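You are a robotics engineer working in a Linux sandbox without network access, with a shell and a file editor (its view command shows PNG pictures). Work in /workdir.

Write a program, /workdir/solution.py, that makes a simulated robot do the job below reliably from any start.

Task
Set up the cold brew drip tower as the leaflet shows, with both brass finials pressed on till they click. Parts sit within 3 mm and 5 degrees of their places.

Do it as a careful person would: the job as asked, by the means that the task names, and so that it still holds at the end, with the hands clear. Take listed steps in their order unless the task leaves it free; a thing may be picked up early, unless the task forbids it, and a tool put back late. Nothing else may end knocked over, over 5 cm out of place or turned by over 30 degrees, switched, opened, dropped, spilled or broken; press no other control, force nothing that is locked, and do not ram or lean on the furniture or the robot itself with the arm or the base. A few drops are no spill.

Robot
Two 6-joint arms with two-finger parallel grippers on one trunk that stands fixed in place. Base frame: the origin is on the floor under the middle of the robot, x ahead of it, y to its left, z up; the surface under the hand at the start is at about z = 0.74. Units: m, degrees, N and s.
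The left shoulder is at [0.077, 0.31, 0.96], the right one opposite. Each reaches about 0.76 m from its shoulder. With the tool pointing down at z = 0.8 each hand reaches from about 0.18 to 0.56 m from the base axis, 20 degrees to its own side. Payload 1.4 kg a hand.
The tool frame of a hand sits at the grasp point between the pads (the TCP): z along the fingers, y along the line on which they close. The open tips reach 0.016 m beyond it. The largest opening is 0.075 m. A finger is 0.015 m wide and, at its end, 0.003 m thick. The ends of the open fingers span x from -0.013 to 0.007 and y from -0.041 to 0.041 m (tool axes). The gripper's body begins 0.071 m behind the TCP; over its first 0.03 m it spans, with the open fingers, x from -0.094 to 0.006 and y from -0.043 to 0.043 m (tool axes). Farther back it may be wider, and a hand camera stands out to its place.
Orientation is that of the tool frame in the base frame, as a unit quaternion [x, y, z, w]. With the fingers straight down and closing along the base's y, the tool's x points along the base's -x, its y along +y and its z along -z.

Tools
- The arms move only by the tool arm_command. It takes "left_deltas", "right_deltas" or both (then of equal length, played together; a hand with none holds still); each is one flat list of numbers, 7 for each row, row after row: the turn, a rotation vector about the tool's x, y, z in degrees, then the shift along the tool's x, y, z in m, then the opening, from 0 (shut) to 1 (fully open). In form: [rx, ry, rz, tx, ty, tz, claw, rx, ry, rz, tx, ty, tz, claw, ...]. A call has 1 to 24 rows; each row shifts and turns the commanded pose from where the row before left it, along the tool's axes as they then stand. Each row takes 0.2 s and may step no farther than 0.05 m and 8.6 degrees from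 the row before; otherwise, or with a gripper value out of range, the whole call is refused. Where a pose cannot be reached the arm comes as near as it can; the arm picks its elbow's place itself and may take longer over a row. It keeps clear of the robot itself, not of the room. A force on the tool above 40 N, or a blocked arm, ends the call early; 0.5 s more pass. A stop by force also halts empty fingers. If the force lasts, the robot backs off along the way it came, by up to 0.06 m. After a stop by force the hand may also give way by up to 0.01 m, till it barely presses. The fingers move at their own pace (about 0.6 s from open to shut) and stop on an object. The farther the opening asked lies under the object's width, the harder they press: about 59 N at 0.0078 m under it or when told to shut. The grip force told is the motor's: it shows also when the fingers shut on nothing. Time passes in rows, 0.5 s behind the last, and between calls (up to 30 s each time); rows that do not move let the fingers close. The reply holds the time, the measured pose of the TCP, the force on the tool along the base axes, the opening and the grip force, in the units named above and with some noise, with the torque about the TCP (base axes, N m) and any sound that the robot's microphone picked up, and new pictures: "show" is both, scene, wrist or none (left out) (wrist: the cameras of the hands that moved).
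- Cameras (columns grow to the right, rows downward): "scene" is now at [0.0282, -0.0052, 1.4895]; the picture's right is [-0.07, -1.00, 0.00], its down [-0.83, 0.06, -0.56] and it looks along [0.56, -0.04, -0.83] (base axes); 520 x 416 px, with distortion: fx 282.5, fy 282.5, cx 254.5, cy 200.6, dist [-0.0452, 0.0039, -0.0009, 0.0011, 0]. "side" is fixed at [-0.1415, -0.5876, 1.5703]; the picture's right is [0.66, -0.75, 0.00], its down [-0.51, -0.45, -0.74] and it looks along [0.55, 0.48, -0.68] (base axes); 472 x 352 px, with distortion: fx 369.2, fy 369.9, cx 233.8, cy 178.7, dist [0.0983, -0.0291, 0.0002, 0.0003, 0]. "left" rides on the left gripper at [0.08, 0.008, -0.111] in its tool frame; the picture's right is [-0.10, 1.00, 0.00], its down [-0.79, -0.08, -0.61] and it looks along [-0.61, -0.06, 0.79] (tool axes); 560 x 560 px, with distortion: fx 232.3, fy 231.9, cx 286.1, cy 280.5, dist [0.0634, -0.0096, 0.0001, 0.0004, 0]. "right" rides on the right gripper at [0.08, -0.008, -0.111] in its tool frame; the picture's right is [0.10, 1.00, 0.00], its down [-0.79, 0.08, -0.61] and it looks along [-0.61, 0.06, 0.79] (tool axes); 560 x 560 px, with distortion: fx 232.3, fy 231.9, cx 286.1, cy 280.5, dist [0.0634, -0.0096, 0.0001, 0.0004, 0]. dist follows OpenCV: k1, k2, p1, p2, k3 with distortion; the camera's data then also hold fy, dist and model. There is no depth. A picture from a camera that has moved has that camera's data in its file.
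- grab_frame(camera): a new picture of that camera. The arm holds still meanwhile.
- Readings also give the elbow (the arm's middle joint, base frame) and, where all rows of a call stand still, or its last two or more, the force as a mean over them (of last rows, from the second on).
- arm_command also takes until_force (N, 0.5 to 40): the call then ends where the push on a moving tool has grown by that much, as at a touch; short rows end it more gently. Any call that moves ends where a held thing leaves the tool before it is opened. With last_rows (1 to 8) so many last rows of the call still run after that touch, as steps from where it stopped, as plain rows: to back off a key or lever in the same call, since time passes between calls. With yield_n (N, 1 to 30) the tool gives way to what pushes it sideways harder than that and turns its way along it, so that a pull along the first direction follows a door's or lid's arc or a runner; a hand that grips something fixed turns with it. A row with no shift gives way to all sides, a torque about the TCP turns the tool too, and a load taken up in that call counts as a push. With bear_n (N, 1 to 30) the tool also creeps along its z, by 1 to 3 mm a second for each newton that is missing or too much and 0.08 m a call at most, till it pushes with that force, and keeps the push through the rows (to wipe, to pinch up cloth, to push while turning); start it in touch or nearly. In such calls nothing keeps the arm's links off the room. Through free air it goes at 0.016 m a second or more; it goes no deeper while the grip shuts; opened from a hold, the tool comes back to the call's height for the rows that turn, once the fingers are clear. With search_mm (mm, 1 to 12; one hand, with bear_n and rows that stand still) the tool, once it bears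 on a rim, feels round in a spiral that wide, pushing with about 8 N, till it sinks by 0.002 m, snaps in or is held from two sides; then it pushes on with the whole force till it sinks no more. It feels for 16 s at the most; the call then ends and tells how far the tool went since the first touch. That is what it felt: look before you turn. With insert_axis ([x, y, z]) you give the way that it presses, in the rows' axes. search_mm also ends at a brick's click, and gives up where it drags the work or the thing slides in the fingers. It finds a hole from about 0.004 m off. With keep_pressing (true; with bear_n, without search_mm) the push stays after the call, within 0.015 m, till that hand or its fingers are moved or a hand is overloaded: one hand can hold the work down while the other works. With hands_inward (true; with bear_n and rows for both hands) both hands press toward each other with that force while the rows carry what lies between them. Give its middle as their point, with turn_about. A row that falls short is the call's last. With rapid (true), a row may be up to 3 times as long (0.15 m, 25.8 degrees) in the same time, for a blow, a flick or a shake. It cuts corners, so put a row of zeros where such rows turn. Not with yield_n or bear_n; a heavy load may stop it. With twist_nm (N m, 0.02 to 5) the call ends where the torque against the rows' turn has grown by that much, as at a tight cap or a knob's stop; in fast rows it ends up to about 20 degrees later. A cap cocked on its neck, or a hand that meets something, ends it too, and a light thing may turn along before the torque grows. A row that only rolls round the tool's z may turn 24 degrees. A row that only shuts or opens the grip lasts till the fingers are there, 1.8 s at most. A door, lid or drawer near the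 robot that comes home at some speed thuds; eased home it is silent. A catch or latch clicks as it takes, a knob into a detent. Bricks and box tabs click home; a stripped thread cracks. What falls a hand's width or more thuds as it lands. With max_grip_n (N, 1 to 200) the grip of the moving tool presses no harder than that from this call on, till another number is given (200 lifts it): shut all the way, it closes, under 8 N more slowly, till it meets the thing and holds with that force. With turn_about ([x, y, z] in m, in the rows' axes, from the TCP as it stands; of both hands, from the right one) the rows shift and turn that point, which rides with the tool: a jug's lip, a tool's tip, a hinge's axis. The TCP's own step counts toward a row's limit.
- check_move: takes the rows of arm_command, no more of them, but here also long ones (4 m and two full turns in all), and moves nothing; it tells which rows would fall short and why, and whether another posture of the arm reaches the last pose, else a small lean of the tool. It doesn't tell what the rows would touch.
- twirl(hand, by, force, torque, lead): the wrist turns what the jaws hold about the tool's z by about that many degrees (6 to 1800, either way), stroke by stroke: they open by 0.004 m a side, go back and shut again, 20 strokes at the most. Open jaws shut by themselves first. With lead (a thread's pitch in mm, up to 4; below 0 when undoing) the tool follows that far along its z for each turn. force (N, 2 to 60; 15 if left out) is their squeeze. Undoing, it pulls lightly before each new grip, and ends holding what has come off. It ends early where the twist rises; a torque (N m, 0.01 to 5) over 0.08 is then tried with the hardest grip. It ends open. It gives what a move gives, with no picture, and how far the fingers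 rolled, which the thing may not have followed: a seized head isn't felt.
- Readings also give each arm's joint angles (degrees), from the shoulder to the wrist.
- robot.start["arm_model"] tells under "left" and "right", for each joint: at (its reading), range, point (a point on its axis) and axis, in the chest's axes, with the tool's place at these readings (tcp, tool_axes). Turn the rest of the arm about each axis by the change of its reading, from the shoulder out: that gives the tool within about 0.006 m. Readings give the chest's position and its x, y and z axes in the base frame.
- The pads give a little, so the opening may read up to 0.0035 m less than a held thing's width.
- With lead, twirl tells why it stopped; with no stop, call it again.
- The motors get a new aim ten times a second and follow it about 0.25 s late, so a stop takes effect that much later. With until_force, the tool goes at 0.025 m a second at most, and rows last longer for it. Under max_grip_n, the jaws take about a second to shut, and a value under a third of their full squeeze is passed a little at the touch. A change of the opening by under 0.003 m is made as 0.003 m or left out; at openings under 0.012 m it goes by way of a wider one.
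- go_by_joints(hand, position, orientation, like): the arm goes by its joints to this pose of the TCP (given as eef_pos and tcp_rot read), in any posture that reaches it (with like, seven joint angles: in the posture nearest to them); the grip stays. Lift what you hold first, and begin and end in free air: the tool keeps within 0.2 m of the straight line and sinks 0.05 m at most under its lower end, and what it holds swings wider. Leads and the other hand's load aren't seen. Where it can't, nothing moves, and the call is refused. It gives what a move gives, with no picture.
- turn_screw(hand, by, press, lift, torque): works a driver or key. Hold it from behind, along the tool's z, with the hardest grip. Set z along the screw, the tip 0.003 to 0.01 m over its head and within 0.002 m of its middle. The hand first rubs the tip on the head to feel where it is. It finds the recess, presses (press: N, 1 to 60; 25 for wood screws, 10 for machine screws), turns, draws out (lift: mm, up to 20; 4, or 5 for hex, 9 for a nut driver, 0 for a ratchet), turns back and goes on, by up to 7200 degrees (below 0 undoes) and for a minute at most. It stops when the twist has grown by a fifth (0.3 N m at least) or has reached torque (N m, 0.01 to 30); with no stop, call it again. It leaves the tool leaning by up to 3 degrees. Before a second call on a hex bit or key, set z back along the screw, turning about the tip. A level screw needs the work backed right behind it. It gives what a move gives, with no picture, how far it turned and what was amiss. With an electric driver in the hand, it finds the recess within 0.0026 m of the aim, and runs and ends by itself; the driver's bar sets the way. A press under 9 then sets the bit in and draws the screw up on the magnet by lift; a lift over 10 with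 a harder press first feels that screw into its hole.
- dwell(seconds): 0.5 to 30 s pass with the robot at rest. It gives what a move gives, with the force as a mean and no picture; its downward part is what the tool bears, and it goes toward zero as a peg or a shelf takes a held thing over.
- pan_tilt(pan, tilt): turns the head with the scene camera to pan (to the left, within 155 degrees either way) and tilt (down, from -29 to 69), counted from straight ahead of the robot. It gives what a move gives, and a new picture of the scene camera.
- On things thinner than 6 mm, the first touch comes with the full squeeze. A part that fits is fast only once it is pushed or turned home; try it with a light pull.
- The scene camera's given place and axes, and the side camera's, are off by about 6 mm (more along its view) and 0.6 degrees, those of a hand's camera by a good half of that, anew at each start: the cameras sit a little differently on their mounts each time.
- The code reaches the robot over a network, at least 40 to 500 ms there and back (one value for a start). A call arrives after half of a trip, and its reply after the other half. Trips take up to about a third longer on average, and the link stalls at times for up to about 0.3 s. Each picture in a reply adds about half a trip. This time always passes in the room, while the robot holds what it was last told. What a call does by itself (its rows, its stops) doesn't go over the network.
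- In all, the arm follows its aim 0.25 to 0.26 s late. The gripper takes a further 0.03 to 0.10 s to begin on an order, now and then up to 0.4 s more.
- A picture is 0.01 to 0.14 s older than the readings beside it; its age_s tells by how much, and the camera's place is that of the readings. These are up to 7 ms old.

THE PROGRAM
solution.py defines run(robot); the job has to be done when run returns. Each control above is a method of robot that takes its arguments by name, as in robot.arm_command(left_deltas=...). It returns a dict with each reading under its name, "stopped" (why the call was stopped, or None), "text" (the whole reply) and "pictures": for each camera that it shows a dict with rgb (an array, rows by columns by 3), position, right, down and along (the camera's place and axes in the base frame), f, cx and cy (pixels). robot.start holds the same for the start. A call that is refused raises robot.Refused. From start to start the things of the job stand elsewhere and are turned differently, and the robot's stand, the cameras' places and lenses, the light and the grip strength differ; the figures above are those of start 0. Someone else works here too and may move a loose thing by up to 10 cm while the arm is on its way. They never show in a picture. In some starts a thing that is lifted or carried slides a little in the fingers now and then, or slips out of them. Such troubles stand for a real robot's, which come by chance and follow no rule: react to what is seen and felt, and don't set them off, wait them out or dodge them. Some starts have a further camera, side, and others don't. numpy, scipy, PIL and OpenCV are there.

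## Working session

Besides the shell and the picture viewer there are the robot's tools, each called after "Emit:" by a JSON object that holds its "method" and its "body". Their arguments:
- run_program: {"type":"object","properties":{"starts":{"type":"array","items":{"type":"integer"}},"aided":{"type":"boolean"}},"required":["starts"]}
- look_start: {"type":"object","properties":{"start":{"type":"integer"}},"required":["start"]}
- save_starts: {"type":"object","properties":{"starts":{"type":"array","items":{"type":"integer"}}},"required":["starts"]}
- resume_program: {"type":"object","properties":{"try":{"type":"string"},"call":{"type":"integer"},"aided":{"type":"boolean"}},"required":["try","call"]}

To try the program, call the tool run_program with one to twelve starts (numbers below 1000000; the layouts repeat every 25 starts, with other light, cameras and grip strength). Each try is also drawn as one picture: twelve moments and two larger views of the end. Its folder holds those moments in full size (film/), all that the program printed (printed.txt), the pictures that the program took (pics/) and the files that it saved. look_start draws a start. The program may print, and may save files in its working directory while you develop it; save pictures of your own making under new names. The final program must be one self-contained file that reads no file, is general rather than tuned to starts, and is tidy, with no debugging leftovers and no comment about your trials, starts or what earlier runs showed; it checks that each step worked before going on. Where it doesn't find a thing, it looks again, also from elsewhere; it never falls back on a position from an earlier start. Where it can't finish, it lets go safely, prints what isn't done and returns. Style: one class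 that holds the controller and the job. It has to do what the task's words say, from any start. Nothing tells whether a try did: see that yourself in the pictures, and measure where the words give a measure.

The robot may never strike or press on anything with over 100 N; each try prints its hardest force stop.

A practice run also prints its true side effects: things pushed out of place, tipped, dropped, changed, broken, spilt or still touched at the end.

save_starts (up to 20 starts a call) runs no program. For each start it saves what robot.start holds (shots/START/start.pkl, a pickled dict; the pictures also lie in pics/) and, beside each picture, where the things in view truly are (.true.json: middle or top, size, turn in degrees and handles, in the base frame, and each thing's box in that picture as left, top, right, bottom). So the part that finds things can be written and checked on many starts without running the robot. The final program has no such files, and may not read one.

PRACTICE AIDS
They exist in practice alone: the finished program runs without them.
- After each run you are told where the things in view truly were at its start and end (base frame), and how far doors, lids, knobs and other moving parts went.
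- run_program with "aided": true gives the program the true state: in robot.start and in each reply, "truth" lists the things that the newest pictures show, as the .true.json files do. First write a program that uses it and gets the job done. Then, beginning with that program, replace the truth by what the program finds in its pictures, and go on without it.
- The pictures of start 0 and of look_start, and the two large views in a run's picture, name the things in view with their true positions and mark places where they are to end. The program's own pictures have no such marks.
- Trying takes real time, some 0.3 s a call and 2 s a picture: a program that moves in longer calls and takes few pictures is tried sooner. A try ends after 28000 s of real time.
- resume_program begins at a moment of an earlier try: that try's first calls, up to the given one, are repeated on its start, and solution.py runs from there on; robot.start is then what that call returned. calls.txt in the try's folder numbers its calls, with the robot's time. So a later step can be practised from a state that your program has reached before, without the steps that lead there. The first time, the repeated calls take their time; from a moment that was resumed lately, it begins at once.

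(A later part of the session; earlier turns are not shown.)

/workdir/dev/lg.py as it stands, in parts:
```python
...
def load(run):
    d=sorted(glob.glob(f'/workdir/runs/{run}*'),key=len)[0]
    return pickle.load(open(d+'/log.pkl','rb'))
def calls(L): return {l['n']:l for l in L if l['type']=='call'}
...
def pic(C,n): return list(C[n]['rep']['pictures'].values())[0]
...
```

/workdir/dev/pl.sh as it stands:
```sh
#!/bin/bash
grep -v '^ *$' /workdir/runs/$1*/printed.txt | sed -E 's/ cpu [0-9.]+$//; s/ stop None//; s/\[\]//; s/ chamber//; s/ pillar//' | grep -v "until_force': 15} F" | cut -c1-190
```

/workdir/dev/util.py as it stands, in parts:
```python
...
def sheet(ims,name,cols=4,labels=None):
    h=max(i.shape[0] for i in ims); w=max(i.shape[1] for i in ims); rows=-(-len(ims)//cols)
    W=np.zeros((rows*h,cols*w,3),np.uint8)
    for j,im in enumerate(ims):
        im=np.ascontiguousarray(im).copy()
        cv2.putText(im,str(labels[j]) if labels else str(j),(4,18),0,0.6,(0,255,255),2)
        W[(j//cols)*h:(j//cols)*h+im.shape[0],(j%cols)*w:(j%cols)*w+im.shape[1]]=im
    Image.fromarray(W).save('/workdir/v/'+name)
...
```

Emit:
{"method": "run_program", "body": {"starts": [26,27,29,33,38,40,41,42], "aided": true}}

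```text
start 26: the program ran to its end; ended at 248 s after 132 calls; force stops 0; side effects: none; picture: runs/015_start26/film.png
truly, at the start (base frame, m): drip tower base middle [0.477, -0.085, 0.758], turned -81.0 degrees; long pillar middle [0.559, 0.266, 0.812], turned -95.0 degrees; long pillar middle [0.554, 0.206, 0.812], turned -95.0 degrees; holder plate middle [0.342, 0.196, 0.761], turned -95.0 degrees; short pillar middle [0.548, 0.146, 0.8], turned -95.0 degrees; short pillar middle [0.543, 0.087, 0.8], turned -95.0 degrees; holder plate middle [0.456, 0.185, 0.761], turned -95.0 degrees; small carafe middle [0.545, -0.388, 0.786], turned -90.0 degrees; grounds chamber middle [0.451, -0.262, 0.774], turned -90.0 degrees; stem filter middle [0.45, -0.347, 0.783], turned -90.0 degrees; water chamber middle [0.546, -0.268, 0.803], turned -90.0 degrees; chamber lid middle [0.45, -0.43, 0.76], turned -90.0 degrees; brass finial middle [0.376, -0.301, 0.758], turned -90.0 degrees; brass finial middle [0.375, -0.381, 0.758], turned -90.0 degrees; tower frame tray middle [0.437, 0.187, 0.748], turned -95.0 degrees; tower glass tray middle [0.47, -0.342, 0.762], turned -90.0 degrees
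truly, at the end (base frame, m): drip tower base middle [0.477, -0.085, 0.758], turned -81.0 degrees; long pillar middle [0.489, -0.159, 0.831], turned -139.0 degrees; long pillar middle [0.465, -0.011, 0.831], turned -122.0 degrees; holder plate middle [0.342, 0.196, 0.761], turned -95.0 degrees; short pillar middle [0.548, 0.146, 0.8], turned -95.0 degrees; short pillar middle [0.543, 0.087, 0.8], turned -95.0 degrees; holder plate middle [0.477, -0.085, 0.882], turned -81.0 degrees; small carafe middle [0.477, -0.084, 0.804], turned -53.0 degrees; grounds chamber middle [0.449, -0.254, 0.774], turned -95.0 degrees; stem filter middle [0.45, -0.347, 0.783], turned -90.0 degrees; water chamber middle [0.546, -0.268, 0.803], turned -90.0 degrees; chamber lid middle [0.45, -0.43, 0.76], turned -90.0 degrees; brass finial middle [0.376, -0.301, 0.758], turned -90.0 degrees; brass finial middle [0.375, -0.381, 0.758], turned -90.0 degrees; tower glass tray middle [0.47, -0.342, 0.762], turned -90.0 degrees; drip tower leaflet middle [0.794, -0.374, 0.873], turned -94.0 degrees

start 27: the program ran to its end; ended at 746 s after 479 calls; force stops 0; side effects: none; picture: runs/015_start27/film.png
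truly, at the start (base frame, m): drip tower base middle [0.523, 0.03, 0.758], turned -88.0 degrees; long pillar middle [0.622, 0.367, 0.812], turned -90.0 degrees; long pillar middle [0.622, 0.307, 0.812], turned -90.0 degrees; holder plate middle [0.412, 0.278, 0.761], turned -90.0 degrees; short pillar middle [0.622, 0.247, 0.8], turned -90.0 degrees; short pillar middle [0.621, 0.187, 0.8], turned -90.0 degrees; holder plate middle [0.527, 0.278, 0.761], turned -90.0 degrees; small carafe middle [0.575, -0.285, 0.786], turned -90.0 degrees; grounds chamber middle [0.48, -0.16, 0.774], turned -90.0 degrees; stem filter middle [0.48, -0.245, 0.783], turned -90.0 degrees; water chamber middle [0.575, -0.165, 0.803], turned -90.0 degrees; chamber lid middle [0.48, -0.328, 0.76], turned -90.0 degrees; brass finial middle [0.405, -0.2, 0.758], turned -90.0 degrees; brass finial middle [0.405, -0.28, 0.758], turned -90.0 degrees; tower glass tray middle [0.5, -0.24, 0.762], turned -90.0 degrees; tower frame tray middle [0.507, 0.278, 0.748], turned -90.0 degrees
truly, at the end (base frame, m): drip tower base middle [0.523, 0.03, 0.758], turned -88.0 degrees; long pillar middle [0.521, 0.104, 0.83], turned -120.0 degrees; long pillar middle [0.525, -0.046, 0.83], turned -128.0 degrees; holder plate middle [0.523, 0.029, 0.982], turned -89.0 degrees; short pillar middle [0.525, -0.045, 0.943], turned -120.0 degrees; short pillar middle [0.522, 0.104, 0.943], turned -102.0 degrees; holder plate middle [0.524, 0.03, 0.882], turned -88.0 degrees; small carafe middle [0.524, 0.03, 0.804], turned -56.0 degrees; grounds chamber middle [0.524, 0.03, 0.891], turned -73.0 degrees; stem filter middle [0.524, 0.031, 0.904], turned -63.0 degrees; water chamber middle [0.523, 0.03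, 1.006], turned -69.0 degrees; chamber lid middle [0.522, 0.03, 1.072], turned -51.0 degrees; brass finial middle [0.522, 0.104, 1.002], turned -57.0 degrees; brass finial middle [0.525, -0.045, 1.002], turned -65.0 degrees; tower frame tray middle [0.507, 0.278, 0.748], turned -90.0 degrees; tower glass tray middle [0.5, -0.24, 0.762], turned -90.0 degrees

start 29: the program ran to its end; ended at 666 s after 403 calls; force stops 0; side effects: none; picture: runs/015_start29/film.png
truly, at the start (base frame, m): drip tower base middle [0.505, 0.074, 0.758], turned -90.0 degrees; long pillar middle [0.599, 0.429, 0.812], turned -89.0 degrees; long pillar middle [0.601, 0.369, 0.812], turned -89.0 degrees; holder plate middle [0.392, 0.334, 0.761], turned -89.0 degrees; short pillar middle [0.602, 0.309, 0.8], turned -89.0 degrees; short pillar middle [0.604, 0.249, 0.8], turned -89.0 degrees; holder plate middle [0.507, 0.337, 0.761], turned -89.0 degrees; small carafe middle [0.593, -0.227, 0.786], turned -89.0 degrees; grounds chamber middle [0.495, -0.103, 0.774], turned -89.0 degrees; stem filter middle [0.497, -0.188, 0.783], turned -89.0 degrees; water chamber middle [0.59, -0.107, 0.803], turned -89.0 degrees; chamber lid middle [0.498, -0.271, 0.76], turned -89.0 degrees; brass finial middle [0.421, -0.145, 0.758], turned -89.0 degrees; brass finial middle [0.423, -0.225, 0.758], turned -89.0 degrees; tower frame tray middle [0.487, 0.336, 0.748], turned -89.0 degrees; tower glass tray middle [0.517, -0.183, 0.762], turned -89.0 degrees
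truly, at the end (base frame, m): drip tower base middle [0.504, 0.074, 0.758], turned -91.0 degrees; long pillar middle [0.506, 0.149, 0.83], turned -120.0 degrees; long pillar middle [0.504, -0.001, 0.83], turned -132.0 degrees; holder plate middle [0.505, 0.074, 0.982], turned -91.0 degrees; short pillar middle [0.504, -0.001, 0.943], turned -123.0 degrees; short pillar middle [0.506, 0.149, 0.943], turned -102.0 degrees; holder plate middle [0.504, 0.075, 0.882], turned -91.0 degrees; small carafe middle [0.505, 0.075, 0.804], turned -58.0 degrees; grounds chamber middle [0.504, 0.075, 0.891], turned -73.0 degrees; stem filter middle [0.504, 0.075, 0.904], turned -63.0 degrees; water chamber middle [0.505, 0.074, 1.006], turned -69.0 degrees; chamber lid middle [0.504, 0.074, 1.072], turned -53.0 degrees; brass finial middle [0.504, -0.001, 1.002], turned -77.0 degrees; brass finial middle [0.506, 0.149, 1.002], turned -53.0 degrees; tower frame tray middle [0.486, 0.336, 0.748], turned -89.0 degrees; tower glass tray middle [0.516, -0.183, 0.762], turned -89.0 degrees

start 33: the program ran to its end; ended at 579 s after 401 calls; force stops 0; side effects: none; picture: runs/015_start33/film.png
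truly, at the start (base frame, m): drip tower base middle [0.479, 0.072, 0.758], turned -100.0 degrees; long pillar middle [0.605, 0.422, 0.812], turned -92.0 degrees; long pillar middle [0.603, 0.362, 0.812], turned -92.0 degrees; holder plate middle [0.392, 0.34, 0.761], turned -92.0 degrees; short pillar middle [0.601, 0.302, 0.8], turned -92.0 degrees; short pillar middle [0.599, 0.242, 0.8], turned -92.0 degrees; holder plate middle [0.507, 0.336, 0.761], turned -92.0 degrees; small carafe middle [0.575, -0.235, 0.786], turned -90.0 degrees; grounds chamber middle [0.48, -0.11, 0.774], turned -90.0 degrees; stem filter middle [0.48, -0.195, 0.783], turned -90.0 degrees; water chamber middle [0.575, -0.115, 0.803], turned -90.0 degrees; chamber lid middle [0.48, -0.278, 0.76], turned -90.0 degrees; brass finial middle [0.405, -0.15, 0.758], turned -90.0 degrees; brass finial middle [0.405, -0.23, 0.758], turned -90.0 degrees; tower frame tray middle [0.487, 0.336, 0.748], turned -92.0 degrees; tower glass tray middle [0.5, -0.19, 0.762], turned -90.0 degrees
truly, at the end (base frame, m): drip tower base middle [0.48, 0.072, 0.758], turned -100.0 degrees; long pillar middle [0.493, 0.146, 0.83], turned -125.0 degrees; long pillar middle [0.467, -0.001, 0.83], turned -135.0 degrees; holder plate middle [0.48, 0.072, 0.982], turned -100.0 degrees; short pillar middle [0.466, -0.002, 0.943], turned -128.0 degrees; short pillar middle [0.493, 0.146, 0.943], turned -104.0 degrees; holder plate middle [0.479, 0.073, 0.882], turned -100.0 degrees; small carafe middle [0.48, 0.073, 0.804], turned -56.0 degrees; grounds chamber middle [0.479, 0.074, 0.891], turned -73.0 degrees; stem filter middle [0.48, 0.074, 0.904], turned -62.0 degrees; water chamber middle [0.481,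 0.073, 1.006], turned -68.0 degrees; chamber lid middle [0.48, 0.073, 1.072], turned -55.0 degrees; brass finial middle [0.466, -0.002, 1.002], turned -77.0 degrees; brass finial middle [0.493, 0.146, 1.002], turned -52.0 degrees; tower frame tray middle [0.487, 0.336, 0.748], turned -92.0 degrees; tower glass tray middle [0.499, -0.19, 0.762], turned -90.0 degrees

start 38: the program ran to its end; ended at 563 s after 385 calls; force stops 0; side effects: none; picture: runs/015_start38/film.png
truly, at the start (base frame, m): drip tower base middle [0.529, 0.015, 0.758], turned -85.0 degrees; long pillar middle [0.622, 0.359, 0.812], turned -97.0 degrees; long pillar middle [0.615, 0.299, 0.812], turned -97.0 degrees; holder plate middle [0.403, 0.296, 0.761], turned -97.0 degrees; short pillar middle [0.607, 0.24, 0.8], turned -97.0 degrees; short pillar middle [0.599, 0.18, 0.8], turned -97.0 degrees; holder plate middle [0.517, 0.282, 0.761], turned -97.0 degrees; small carafe middle [0.575, -0.285, 0.786], turned -90.0 degrees; grounds chamber middle [0.48, -0.16, 0.774], turned -90.0 degrees; stem filter middle [0.48, -0.245, 0.783], turned -90.0 degrees; water chamber middle [0.575, -0.165, 0.803], turned -90.0 degrees; chamber lid middle [0.48, -0.328, 0.76], turned -90.0 degrees; brass finial middle [0.405, -0.2, 0.758], turned -90.0 degrees; brass finial middle [0.405, -0.28, 0.758], turned -90.0 degrees; tower frame tray middle [0.497, 0.284, 0.748], turned -97.0 degrees; tower glass tray middle [0.5, -0.24, 0.762], turned -90.0 degrees
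truly, at the end (base frame, m): drip tower base middle [0.529, 0.015, 0.758], turned -85.0 degrees; long pillar middle [0.523, 0.09, 0.83], turned -128.0 degrees; long pillar middle [0.536, -0.06, 0.83], turned -135.0 degrees; holder plate middle [0.529, 0.015, 0.982], turned -85.0 degrees; short pillar middle [0.537, -0.059, 0.943], turned -129.0 degrees; short pillar middle [0.523, 0.09, 0.943], turned -108.0 degrees; holder plate middle [0.53, 0.015, 0.882], turned -85.0 degrees; small carafe middle [0.53, 0.016, 0.804], turned -58.0 degrees; grounds chamber middle [0.53, 0.015, 0.891], turned -75.0 degrees; stem filter middle [0.53, 0.015, 0.904], turned -65.0 degrees; water chamber middle [0.529, 0.015, 1.006], turned -71.0 degrees; chamber lid middle [0.528, 0.016, 1.072], turned -52.0 degrees; brass finial middle [0.523, 0.09, 1.002], turned -58.0 degrees; brass finial middle [0.537, -0.059, 1.002], turned -67.0 degrees; tower frame tray middle [0.497, 0.284, 0.748], turned -97.0 degrees; tower glass tray middle [0.499, -0.24, 0.762], turned -90.0 degrees

start 40: the program ran to its end; ended at 15 s after 7 calls; force stops 0; side effects: none; picture: runs/015_start40/film.png
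truly, at the start (base frame, m): drip tower base middle [0.483, -0.134, 0.758], turned -80.0 degrees; long pillar middle [0.612, 0.216, 0.812], turned -91.0 degrees; long pillar middle [0.611, 0.156, 0.812], turned -91.0 degrees; holder plate middle [0.4, 0.129, 0.761], turned -91.0 degrees; short pillar middle [0.61, 0.096, 0.8], turned -91.0 degrees; short pillar middle [0.609, 0.036, 0.8], turned -91.0 degrees; holder plate middle [0.515, 0.127, 0.761], turned -91.0 degrees; small carafe middle [0.587, -0.437, 0.786], turned -89.0 degrees; grounds chamber middle [0.49, -0.314, 0.774], turned -89.0 degrees; stem filter middle [0.491, -0.399, 0.783], turned -89.0 degrees; water chamber middle [0.585, -0.317, 0.803], turned -89.0 degrees; chamber lid middle [0.493, -0.482, 0.76], turned -89.0 degrees; brass finial middle [0.415, -0.356, 0.758], turned -89.0 degrees; brass finial middle [0.417, -0.436, 0.758], turned -89.0 degrees; tower glass tray middle [0.511, -0.394, 0.762], turned -89.0 degrees; tower frame tray middle [0.495, 0.128, 0.748], turned -91.0 degrees
truly, at the end (base frame, m): drip tower base middle [0.483, -0.134, 0.758], turned -80.0 degrees; long pillar middle [0.612, 0.216, 0.812], turned -91.0 degrees; long pillar middle [0.611, 0.156, 0.812], turned -91.0 degrees; holder plate middle [0.4, 0.129, 0.761], turned -91.0 degrees; short pillar middle [0.61, 0.096, 0.8], turned -91.0 degrees; short pillar middle [0.609, 0.036, 0.8], turned -91.0 degrees; holder plate middle [0.515, 0.127, 0.761], turned -91.0 degrees; small carafe middle [0.587, -0.437, 0.786], turned -89.0 degrees; grounds chamber middle [0.49, -0.314, 0.774], turned -89.0 degrees; stem filter middle [0.491, -0.399, 0.783], turned -89.0 degrees; water chamber middle [0.585, -0.317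, 0.803], turned -89.0 degrees; chamber lid middle [0.493, -0.482, 0.76], turned -89.0 degrees; brass finial middle [0.415, -0.356, 0.758], turned -89.0 degrees; brass finial middle [0.417, -0.436, 0.758], turned -89.0 degrees; tower glass tray middle [0.511, -0.394, 0.762], turned -89.0 degrees

start 41: the program ran to its end; ended at 339 s after 250 calls; force stops 0; side effects: none; picture: runs/015_start41/film.png
truly, at the start (base frame, m): drip tower base middle [0.408, -0.123, 0.758], turned -87.0 degrees; long pillar middle [0.513, 0.223, 0.812], turned -89.0 degrees; long pillar middle [0.513, 0.163, 0.812], turned -89.0 degrees; holder plate middle [0.304, 0.131, 0.761], turned -89.0 degrees; short pillar middle [0.514, 0.103, 0.8], turned -89.0 degrees; short pillar middle [0.515, 0.043, 0.8], turned -89.0 degrees; holder plate middle [0.419, 0.132, 0.761], turned -89.0 degrees; small carafe middle [0.478, -0.426, 0.786], turned -87.0 degrees; grounds chamber middle [0.376, -0.307, 0.774], turned -87.0 degrees; stem filter middle [0.381, -0.391, 0.783], turned -87.0 degrees; water chamber middle [0.471, -0.306, 0.803], turned -87.0 degrees; chamber lid middle [0.386, -0.474, 0.76], turned -87.0 degrees; brass finial middle [0.303, -0.351, 0.758], turned -87.0 degrees; brass finial middle [0.308, -0.431, 0.758], turned -87.0 degrees; tower glass tray middle [0.401, -0.385, 0.762], turned -87.0 degrees; tower frame tray middle [0.399, 0.132, 0.748], turned -89.0 degrees
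truly, at the end (base frame, m): drip tower base middle [0.408, -0.123, 0.758], turned -87.0 degrees; long pillar middle [0.412, -0.198, 0.83], turned -134.0 degrees; long pillar middle [0.404, -0.048, 0.83], turned -118.0 degrees; holder plate middle [0.304, 0.131, 0.761], turned -89.0 degrees; short pillar middle [0.412, -0.198, 0.943], turned -120.0 degrees; short pillar middle [0.404, -0.048, 0.943], turned -104.0 degrees; holder plate middle [0.409, -0.123, 0.882], turned -87.0 degrees; small carafe middle [0.408, -0.122, 0.804], turned -44.0 degrees; grounds chamber middle [0.409, -0.124, 0.891], turned -59.0 degrees; stem filter middle [0.409, -0.125, 0.904], turned -45.0 degrees; water chamber middle [0.471, -0.306, 0.803], turned -87.0 degrees; chamber lid middle [0.386, -0.474, 0.76], turned -87.0 degrees; brass finial middle [0.303, -0.351, 0.758], turned -87.0 degrees; brass finial middle [0.308, -0.431, 0.758], turned -87.0 degrees; tower frame tray middle [0.399, 0.132, 0.748], turned -89.0 degrees; tower glass tray middle [0.401, -0.385, 0.762], turned -87.0 degrees

start 42: the program ran to its end; ended at 36 s after 15 calls; force stops 0; side effects: none; picture: runs/015_start42/film.png
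truly, at the start (base frame, m): drip tower base middle [0.491, -0.085, 0.758], turned -97.0 degrees; long pillar middle [0.609, 0.264, 0.812], turned -91.0 degrees; long pillar middle [0.608, 0.204, 0.812], turned -91.0 degrees; holder plate middle [0.397, 0.179, 0.761], turned -91.0 degrees; short pillar middle [0.606, 0.144, 0.8], turned -91.0 degrees; short pillar middle [0.605, 0.084, 0.8], turned -91.0 degrees; holder plate middle [0.512, 0.176, 0.761], turned -91.0 degrees; small carafe middle [0.59, -0.387, 0.786], turned -89.0 degrees; grounds chamber middle [0.492, -0.264, 0.774], turned -89.0 degrees; stem filter middle [0.494, -0.349, 0.783], turned -89.0 degrees; water chamber middle [0.588, -0.267, 0.803], turned -89.0 degrees; chamber lid middle [0.496, -0.432, 0.76], turned -89.0 degrees; brass finial middle [0.418, -0.306, 0.758], turned -89.0 degrees; brass finial middle [0.42, -0.386, 0.758], turned -89.0 degrees; tower glass tray middle [0.514, -0.344, 0.762], turned -89.0 degrees; tower frame tray middle [0.492, 0.177, 0.748], turned -91.0 degrees
truly, at the end (base frame, m): drip tower base middle [0.491, -0.085, 0.758], turned -97.0 degrees; long pillar middle [0.609, 0.264, 0.812], turned -91.0 degrees; long pillar middle [0.608, 0.204, 0.812], turned -91.0 degrees; holder plate middle [0.397, 0.179, 0.761], turned -91.0 degrees; short pillar middle [0.606, 0.144, 0.8], turned -91.0 degrees; short pillar middle [0.605, 0.084, 0.8], turned -91.0 degrees; holder plate middle [0.512, 0.176, 0.761], turned -91.0 degrees; small carafe middle [0.594, -0.357, 0.786], turned -89.0 degrees; grounds chamber middle [0.492, -0.264, 0.774], turned -89.0 degrees; stem filter middle [0.494, -0.349, 0.783], turned -89.0 degrees; water chamber middle [0.588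, -0.267, 0.803], turned -89.0 degrees; chamber lid middle [0.496, -0.432, 0.76], turned -89.0 degrees; brass finial middle [0.418, -0.306, 0.758], turned -89.0 degrees; brass finial middle [0.42, -0.386, 0.758], turned -89.0 degrees; tower glass tray middle [0.514, -0.344, 0.762], turned -89.0 degrees; drip tower leaflet middle [0.814, -0.359, 0.873], turned -102.0 degrees
```

```bash
cd /workdir; python3 dev/sumry.py 015; for s in 26 40 41 42; do echo == $s; dev/pl.sh 015_start$s | tail -7; done
```

```text
015_start26  caR40:9 loL50:9 loL45:10 plL30:14 grR40:3 
    TROUBLE the grounds chamber is not in the fingers | cpu 31 calls 132
015_start27  caR40:9 loL45:8 loL45:11 plL30:11 grR40:17 fiR45:46 shL50:9 shL50:9 plL35:13 fiL45:10 fiR45:10 waR55:26 liR55:8 
    DONE | cpu 70 calls 479
015_start29  caR40:8 loL45:12 loL45:12 plL30:11 grR40:14 fiR45:18 shL50:9 shL50:8 plL30:11 fiL45:11 fiR45:14 waR60:14 liR55:8 
    DONE | cpu 63 calls 403
      #48 long pillar 1 slid [ 1.9 -0.   1. ] [-0.1  1.5  0.1]
      #50 long pillar 1 slid [-0.3  0.1  0. ] [-0.1  2.8  0.1]
      #53 long pillar 1 slid [9.7 0.1 7.3] [-0.2  2.5  0.2]
015_start33  caR40:8 loL45:12 loL45:11 plL30:10 grR40:11 fiR40:21 shL50:9 shL50:12 plL30:13 fiL45:11 fiR45:10 waR55:12 liR50:10 
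    DONE | cpu 65 calls 401
      #261 plate 4 slid [0.7 0.1 0.5] [ 0.8 -4.   0.5]
015_start38  caR40:9 loL45:9 loL45:9 plL30:12 grR40:13 fiR45:21 shL50:9 shL50:8 plL35:12 fiL45:11 fiR45:11 waR55:9 liR55:8 
    DONE | cpu 63 calls 385
015_start40  
    TROUBLE no clear way for the left hand | cpu 2 calls 7
015_start41  caR40:9 loL45:10 loL45:9 plL30:11 grR40:11 fiR40:18 shL50:11 shL50:10 plL35:2 
    TROUBLE the plate is not in the fingers | cpu 48 calls 250
015_start42  caR40:1 
    TROUBLE the carafe is not where it should be | cpu 6 calls 15
      #13 carafe moved 30mm to [0.594, -0.357, 0.786] tilt 0 (job: carafe 6)
== 26
 #123 look r scene 0.85 dhand 0.5 1.4 0.6 grounds 7 m 0.76/176
 #125 look r scene 0.83 dhand 0.3 -0.1 0.4 grounds 7 m 0.79/198
  #127 t239.4 right {'max_grip_n': 200} F [-0.8, -0.3, -0.2] open 57.7 grip 58.2 
 #129 look r scene 0.84 dhand -0.3 0.1 -0.8 grounds 7 m 0.82/157 slid -0.6 0.1 0.2 0.0 0.2 -0.0
  #130 t244.2 right {} F [2.3, 0.2, 0.0] open 0.0 grip 44.2 stop stopped in row 4 (right hand): the held thing left the tool; the commanded pose is now the 
TROUBLE the grounds is not in the fingers
cpu 31 calls 132
== 40
TROUBLE no clear way for the left hand
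cpu 2 calls 7
== 41
  #244 t333.0 left {} F [-0.5, 0.0, 2.0] open 74.9 grip 0.1 ["left hand out of reach, approached as far as the arm can: row 1 (row 1: the arm would meet the robot's body; short by 0.004 m an
 #245 look l scene 0.73 dhand 0.4 0.2 -0.1 plate 4 m 0.82/479
  #246 t333.9 left {} F [0.7, -0.3, 0.8] open 74.9 grip 0.1 ["left hand out of reach, approached as far as the arm can: row 1 (row 1: the arm would meet the robot's body; short by 0.004 m an
  #247 t334.7 left {} F [-0.9, 0.0, 1.8] open 74.9 grip 0.1 ["left hand out of reach, approached as far as the arm can: row 1 (row 1: the arm would meet the robot's body; short by 0.003 m an
  #248 t336.1 left {'max_grip_n': 200} F [0.1, -0.1, 1.3] open 0.0 grip 43.0 
TROUBLE the plate is not in the fingers
cpu 48 calls 250
== 42
 #7 look l scene 0.84 dhand 4.0 2.9 -3.6 
 #10 look r scene 0.69 dhand 2.5 1.0 3.0 
PLAN #11 t27.0 carafe 6 right pitch 40 h 74 end 0 az -9->26 cost 0.0
 #13 look r scene 0.57 dhand 2.5 0.1 -0.4 carafe 6 m 0.12/160
TROUBLE the carafe is not where it should be
cpu 6 calls 15
```

```bash
cd /workdir; python3 - <<'E'
import sys; sys.path.insert(0,'dev')
from lg import *
L=load('015_start26'); C=calls(L)
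print([l for l in C[130]['rep']['text'].split('\n') if not l.startswith(('left_','right_','chest','head'))]); print(C[130]['rep']['stopped'])
print(np.round(np.reshape(C[130]['kw']['right_deltas'],(-1,7))[:6],3)); print(C[128]['rep']['right_eef_pos'],C[130]['rep']['right_eef_pos'],C[128]['rep']['clock'],C[130]['rep']['clock'])
L=load('015_start41'); C=calls(L)
for n in range(241,248):
    r=C[n]['rep']
    if 'left_eef_pos' in r: print(n,r['left_eef_pos'],r['left_joint angles'],r['stopped'],[l[:330] for l in r['text'].split('\n') if 'reach' in l])
E
dev/pl.sh 015_start27 | awk '/PLAN.*filter/{f=1} /PLAN.*short/{f=0} f' | sed -E 's/ slid[-0-9. ]* at/ at/; s/look r //' | head -34
```

```text
['clock: 244.2', "right joints allow a turn about the tool's z of: [120.0, -120.0]", 'stopped in row 4 (right hand): the held thing left the tool; the commanded pose is now the measured one']
stopped in row 4 (right hand): the held thing left the tool; the commanded pose is now the measured one
[[ 0.  0. -0. -0. -0. -0.  0.]
 [ 0.  0. -0. -0. -0. -0.  0.]
 [ 0.  0. -0. -0. -0. -0.  0.]
 [ 0.  0. -0. -0. -0. -0.  0.]
 [ 0.  0. -0. -0. -0. -0.  0.]
 [ 0.  0. -0. -0. -0. -0.  0.]]
[0.4498, -0.259, 0.8198] [0.4512, -0.2602, 0.8932] 241.0 244.2
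242 [0.3133, 0.1595, 0.8331] [36.7, -4.5, 0.0, 151.9, -2.8, 109.8, 25.5] None ["left hand out of reach, approached as far as the arm can: row 8 (row 8: the arm would meet the robot's body; short by 0.015 m and 2.0 degrees)"]
244 [0.3126, 0.1597, 0.8321] [36.7, -4.3, 0.0, 152.0, -3.0, 109.8, 25.5] None ["left hand out of reach, approached as far as the arm can: row 1 (row 1: the arm would meet the robot's body; short by 0.004 m and 0.0 degrees)"]
246 [0.3125, 0.1597, 0.832] [36.7, -4.3, 0.0, 152.0, -3.0, 109.8, 25.5] None ["left hand out of reach, approached as far as the arm can: row 1 (row 1: the arm would meet the robot's body; short by 0.004 m and 0.0 degrees)"]
247 [0.3125, 0.1597, 0.832] [36.7, -4.3, 0.0, 152.0, -3.0, 109.8, 25.5] None ["left hand out of reach, approached as far as the arm can: row 1 (row 1: the arm would meet the robot's body; short by 0.003 m and 0.0 degrees)"]
PLAN #157 t266.3 filter 8 right pitch 45 h 71 end 0 az 8->36 cost 2.3
 #159 scene 0.76 dhand -0.6 0.6 -0.1 filter 8 m 0.79/123
 #161 scene 0.76 dhand 0.3 -0.6 -0.6 filter 8 m 0.84/140
  #163 t280.0 right {'max_grip_n': 200} F [-2.0, 0.0, 0.4] open 13.3 grip 54.8 
 #165 scene 0.77 dhand -0.1 0.4 -0.3 filter 8 m 0.87/123 slid 0.4 0.1 -0.3 0.2 -0.1 -0.2
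 #168 scene 0.69 dhand -1.1 0.9 -0.6 filter 8 m 0.82/123 at -0.7 -1.8 200.2 tilt -0.4 0.5 | true mid -0 -3 foot 200 tilt 0
 #170 scene 0.69 dhand 0.2 -0.3 -0.2 filter 8 m 0.83/123 at 0.7 1.2 185.0 tilt -0.2 0.2 | true mid 2 -0 foot 185 tilt 0
 #172 scene 0.71 dhand -0.4 0.8 0.9 filter 8 m 0.85/123 at -0.7 2.5 179.4 tilt 0.1 0.1 | true mid 0 1 foot 179 tilt 0
 #174 scene 0.70 dhand -0.2 0.9 -0.6 filter 8 m 0.74/63 at -0.4 2.7 174.1 tilt 0.1 -0.2 | true mid 0 1 foot 174 tilt 0
 #176 scene 0.70 dhand -0.1 0.1 -0.1 filter 8 m 0.73/55 at -0.6 2.6 167.8 tilt 0.1 -0.3 | true mid 0 1 foot 167 tilt 0
 #178 scene 0.71 dhand 0.2 -0.7 0.4 filter 8 m 0.72/51 at 0.3 2.1 163.3 tilt 0.0 -0.3 | true mid 1 1 foot 163 tilt 0
 #180 scene 0.71 dhand -0.0 -0.9 -0.1 filter 8 m 0.75/47 at -0.2 0.9 158.0 tilt 0.0 -0.5 | true mid 0 0 foot 158 tilt 0
 #182 scene 0.71 dhand -0.1 0.9 0.3 filter 8 m 0.74/43 at 0.4 1.3 155.2 tilt -0.2 -0.0 | true mid 1 -0 foot 155 tilt 0
 #184 scene 0.71 dhand 0.1 -0.9 0.2 filter 8 m 0.74/40 at 0.7 1.0 152.2 tilt -0.1 -0.3 | true mid 1 -0 foot 152 tilt 0
 #186 scene 0.71 dhand 0.6 -0.9 -0.5 filter 8 m 0.72/35 at 0.3 0.7 147.4 tilt 0.1 -0.3 | true mid 1 -0 foot 147 tilt 0
 #188 scene 0.72 dhand 0.8 -0.0 1.4 filter 8 m 0.70/32 at 0.9 0.6 143.9 tilt -0.1 -0.2 | true mid 1 -0 foot 144 tilt 0
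 #190 scene 0.72 dhand -0.4 -0.7 -0.8 filter 8 m 0.68/29 at 0.1 0.3 140.8 tilt 0.1 -0.2 | true mid 1 -1 foot 140 tilt 0
 #192 scene 0.72 dhand -0.1 0.1 -0.0 filter 8 m 0.71/27 at 0.2 -0.2 138.5 tilt -0.1 0.3 | true mid 1 -1 foot 138 tilt 1
 #194 scene 0.72 dhand 0.1 -0.2 -0.0 filter 8 m 0.69/25 at 0.3 0.6 136.8 tilt -0.1 0.3 | true mid 1 -0 foot 136 tilt 1
 #196 scene 0.69 dhand -1.1 2.2 -0.3 filter 8 m 0.82/123 at -0.3 2.1 187.7 tilt -0.3 0.5 | true mid 0 1 foot 187 tilt 0
 #198 scene 0.70 dhand 1.2 -0.8 -0.5 filter 8 m 0.84/123 at -1.0 -0.8 182.3 tilt 1.0 0.5 | true mid -0 -2 foot 182 tilt 1
 #200 scene 0.70 dhand -0.3 -0.2 0.4 filter 8 m 0.82/123 at -0.3 0.5 187.5 tilt 0.2 0.0 | true mid -0 -1 foot 187 tilt 0
 #202 scene 0.70 dhand -0.5 0.5 -0.1 filter 8 m 0.86/123 at 0.0 1.4 176.8 tilt 0.1 -0.0 | true mid 1 -0 foot 176 tilt 0
 #204 scene 0.72 dhand 0.1 -0.0 -0.4 filter 8 m 0.72/59 at 0.2 1.9 170.7 tilt 0.0 -0.4 | true mid 1 -0 foot 170 tilt 0
 #206 scene 0.71 dhand 0.0 -0.2 -0.0 filter 8 m 0.74/51 at 0.3 1.1 163.8 tilt 0.1 -0.1 | true mid 1 -0 foot 163 tilt 0
 #208 scene 0.72 dhand -0.2 -0.1 0.3 filter 8 m 0.75/47 at -0.0 1.1 157.8 tilt 0.1 -0.2 | true mid 1 -0 foot 157 tilt 0
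 #210 scene 0.71 dhand -0.1 -0.1 0.9 filter 8 m 0.74/42 at 0.7 0.6 154.3 tilt -0.3 -0.2 | true mid 1 -0 foot 154 tilt 0
 #212 scene 0.72 dhand 0.2 -0.8 -0.1 filter 8 m 0.74/39 at 1.7 1.0 151.5 tilt -0.4 -0.5 | true mid 2 -0 foot 151 tilt 0
 #214 scene 0.72 dhand 0.0 0.2 -0.4 filter 8 m 0.71/37 at 1.5 1.3 148.8 tilt -0.2 -0.4 | true mid 2 1 foot 149 tilt 0
 #216 scene 0.72 dhand 0.0 -0.4 0.2 filter 8 m 0.76/33 at 1.0 -0.1 145.2 tilt -0.2 0.2 | true mid 2 -1 foot 145 tilt 0
 #218 scene 0.72 dhand -0.0 0.1 0.2 filter 8 m 0.73/31 at 1.1 0.2 143.6 tilt 0.0 0.2 | true mid 2 -0 foot 143 tilt 1
 #220 scene 0.69 dhand -0.3 1.0 -0.3 filter 8 m 0.82/123 at 0.9 1.8 187.5 tilt -0.6 0.4 | true mid 1 -0 foot 187 tilt 0
 #222 scene 0.69 dhand -0.4 -0.3 -1.2 filter 8 m 0.83/123 at -1.7 -0.2 183.4 tilt 0.7 0.3 | true mid -0 -2 foot 183 tilt 1
 #224 scene 0.69 dhand 0.3 0.3 1.0 filter 8 m 0.82/123 at -0.6 1.0 187.1 tilt 0.0 0.0 | true mid -0 -1 foot 187 tilt 0
```

```bash
cd /workdir
ls runs/015_start38/film runs/015_start38/pics | head -20; python3 - <<'E'
import sys; sys.path.insert(0,'/workdir/dev')
from lg import *
from PIL import Image
L=load('015_start41'); C=calls(L)
a=np.array(Image.open('/workdir/start0/pics/000_side.png').convert('RGB'))
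b=pic(C,250)['rgb']; c=[pic(C,n)['rgb'] for n in sorted(C) if C[n]['name']=='pan_tilt'][0]
f=np.array(Image.open(sorted(glob.glob('/workdir/runs/015_start38/film/*'))[-1]).convert('RGB')); print(f.shape)
sheet([cv2.resize(i,(700,int(700*i.shape[0]/i.shape[1])),interpolation=cv2.INTER_CUBIC) for i in (a,b,c,f)],'a.png',2)
E
```

```text
runs/015_start38/film:
00_0s.png
01_22s.png
02_52s.png
03_89s.png
04_114s.png
05_149s.png
06_188s.png
07_233s.png
08_292s.png
09_382s.png
10_471s.png
11_563s.png

runs/015_start38/pics:
000_left.json
000_left.png
000_right.json
000_right.png
000_scene.json
(400, 640, 3)
```

View /workdir/v/a.png

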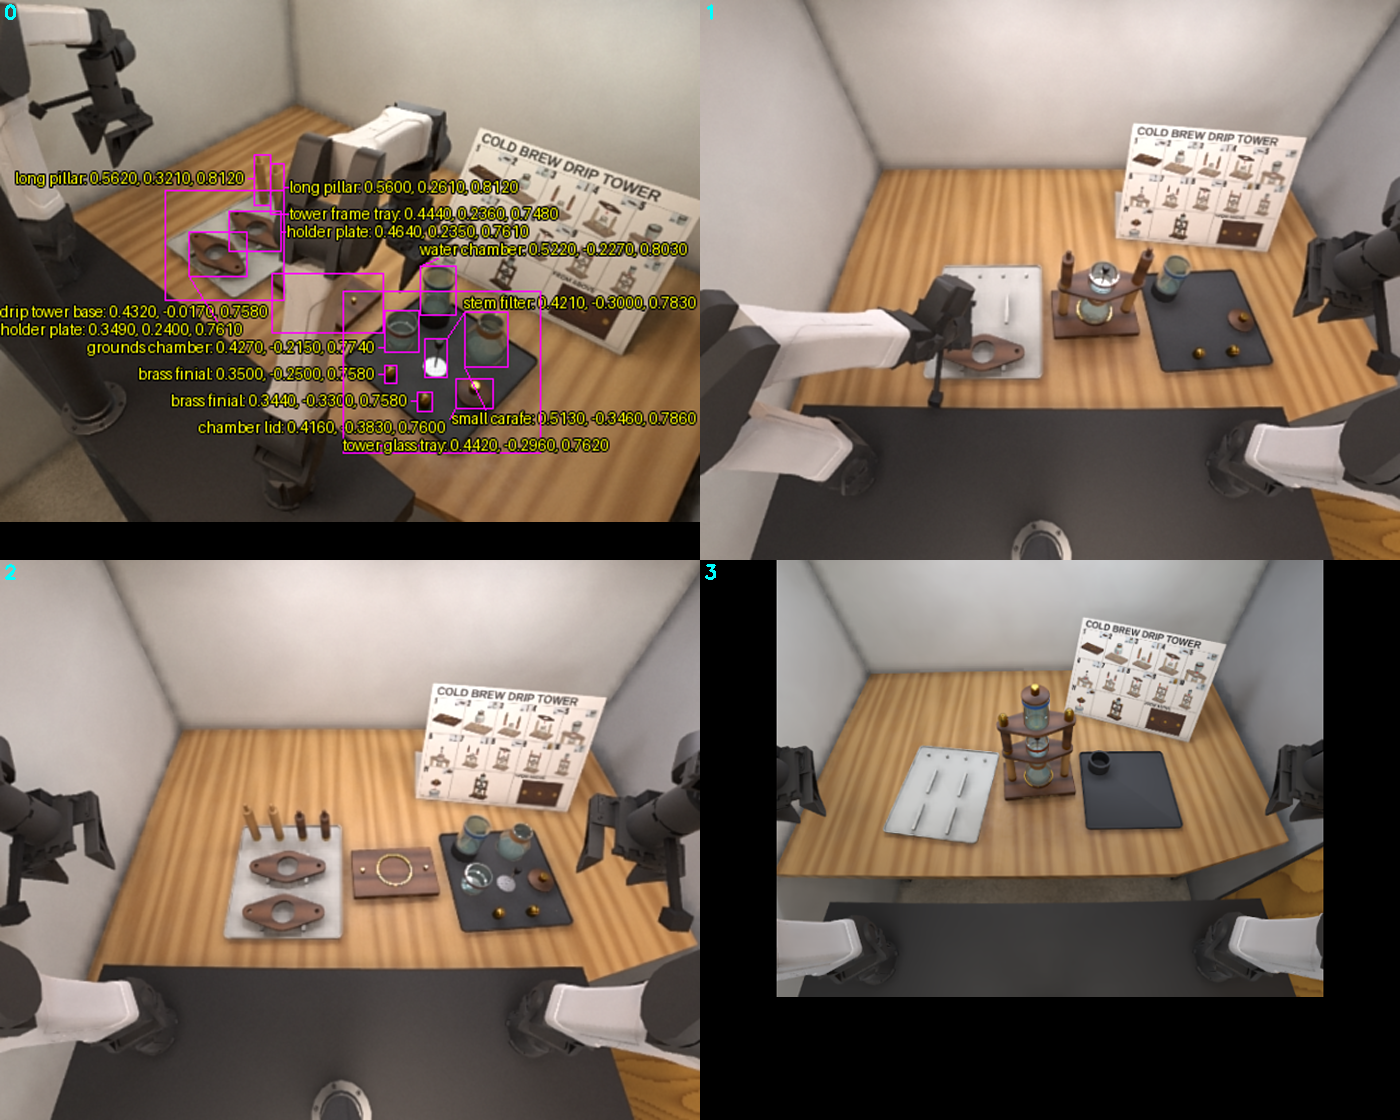

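```bash
cd /workdir; ls dev; wc -l dev/*.py; cat dev/mk.sh
```

```text
base.py
bias.py
bundle.py
cal0.py
cal1.pkl
cal1.py
cal2.pkl
cal3.py
cal4.py
cal5.py
cal6.py
e1.py
e2.py
e3.py
e4.py
errfit.py
grasps.py
hook.py
job.py
kin.py
lg.py
main.py
mk.sh
pl.sh
resume.txt
shapes.py
sol.py
solution_012.py
sumry.py
t_plan.py
util.py
vis.py
    44 dev/base.py
    25 dev/bias.py
    46 dev/bundle.py
    10 dev/cal0.py
    20 dev/cal1.py
    13 dev/cal3.py
    14 dev/cal4.py
    44 dev/cal5.py
    86 dev/cal6.py
    24 dev/e1.py
    36 dev/e2.py
    11 dev/e3.py
    29 dev/e4.py
    26 dev/errfit.py
    15 dev/grasps.py
    75 dev/hook.py
   561 dev/job.py
    23 dev/kin.py
    52 dev/lg.py
   648 dev/main.py
    36 dev/shapes.py
  1209 dev/sol.py
  1241 dev/solution_012.py
    32 dev/sumry.py
    30 dev/t_plan.py
    26 dev/util.py
   230 dev/vis.py
  4606 total
#!/bin/bash
cd /workdir; cat dev/main.py dev/job.py > dev/sol.py
if [ "$1" = final ]; then cp dev/sol.py solution.py; else cat dev/sol.py dev/hook.py > solution.py; fi
python3 -m py_compile solution.py
```

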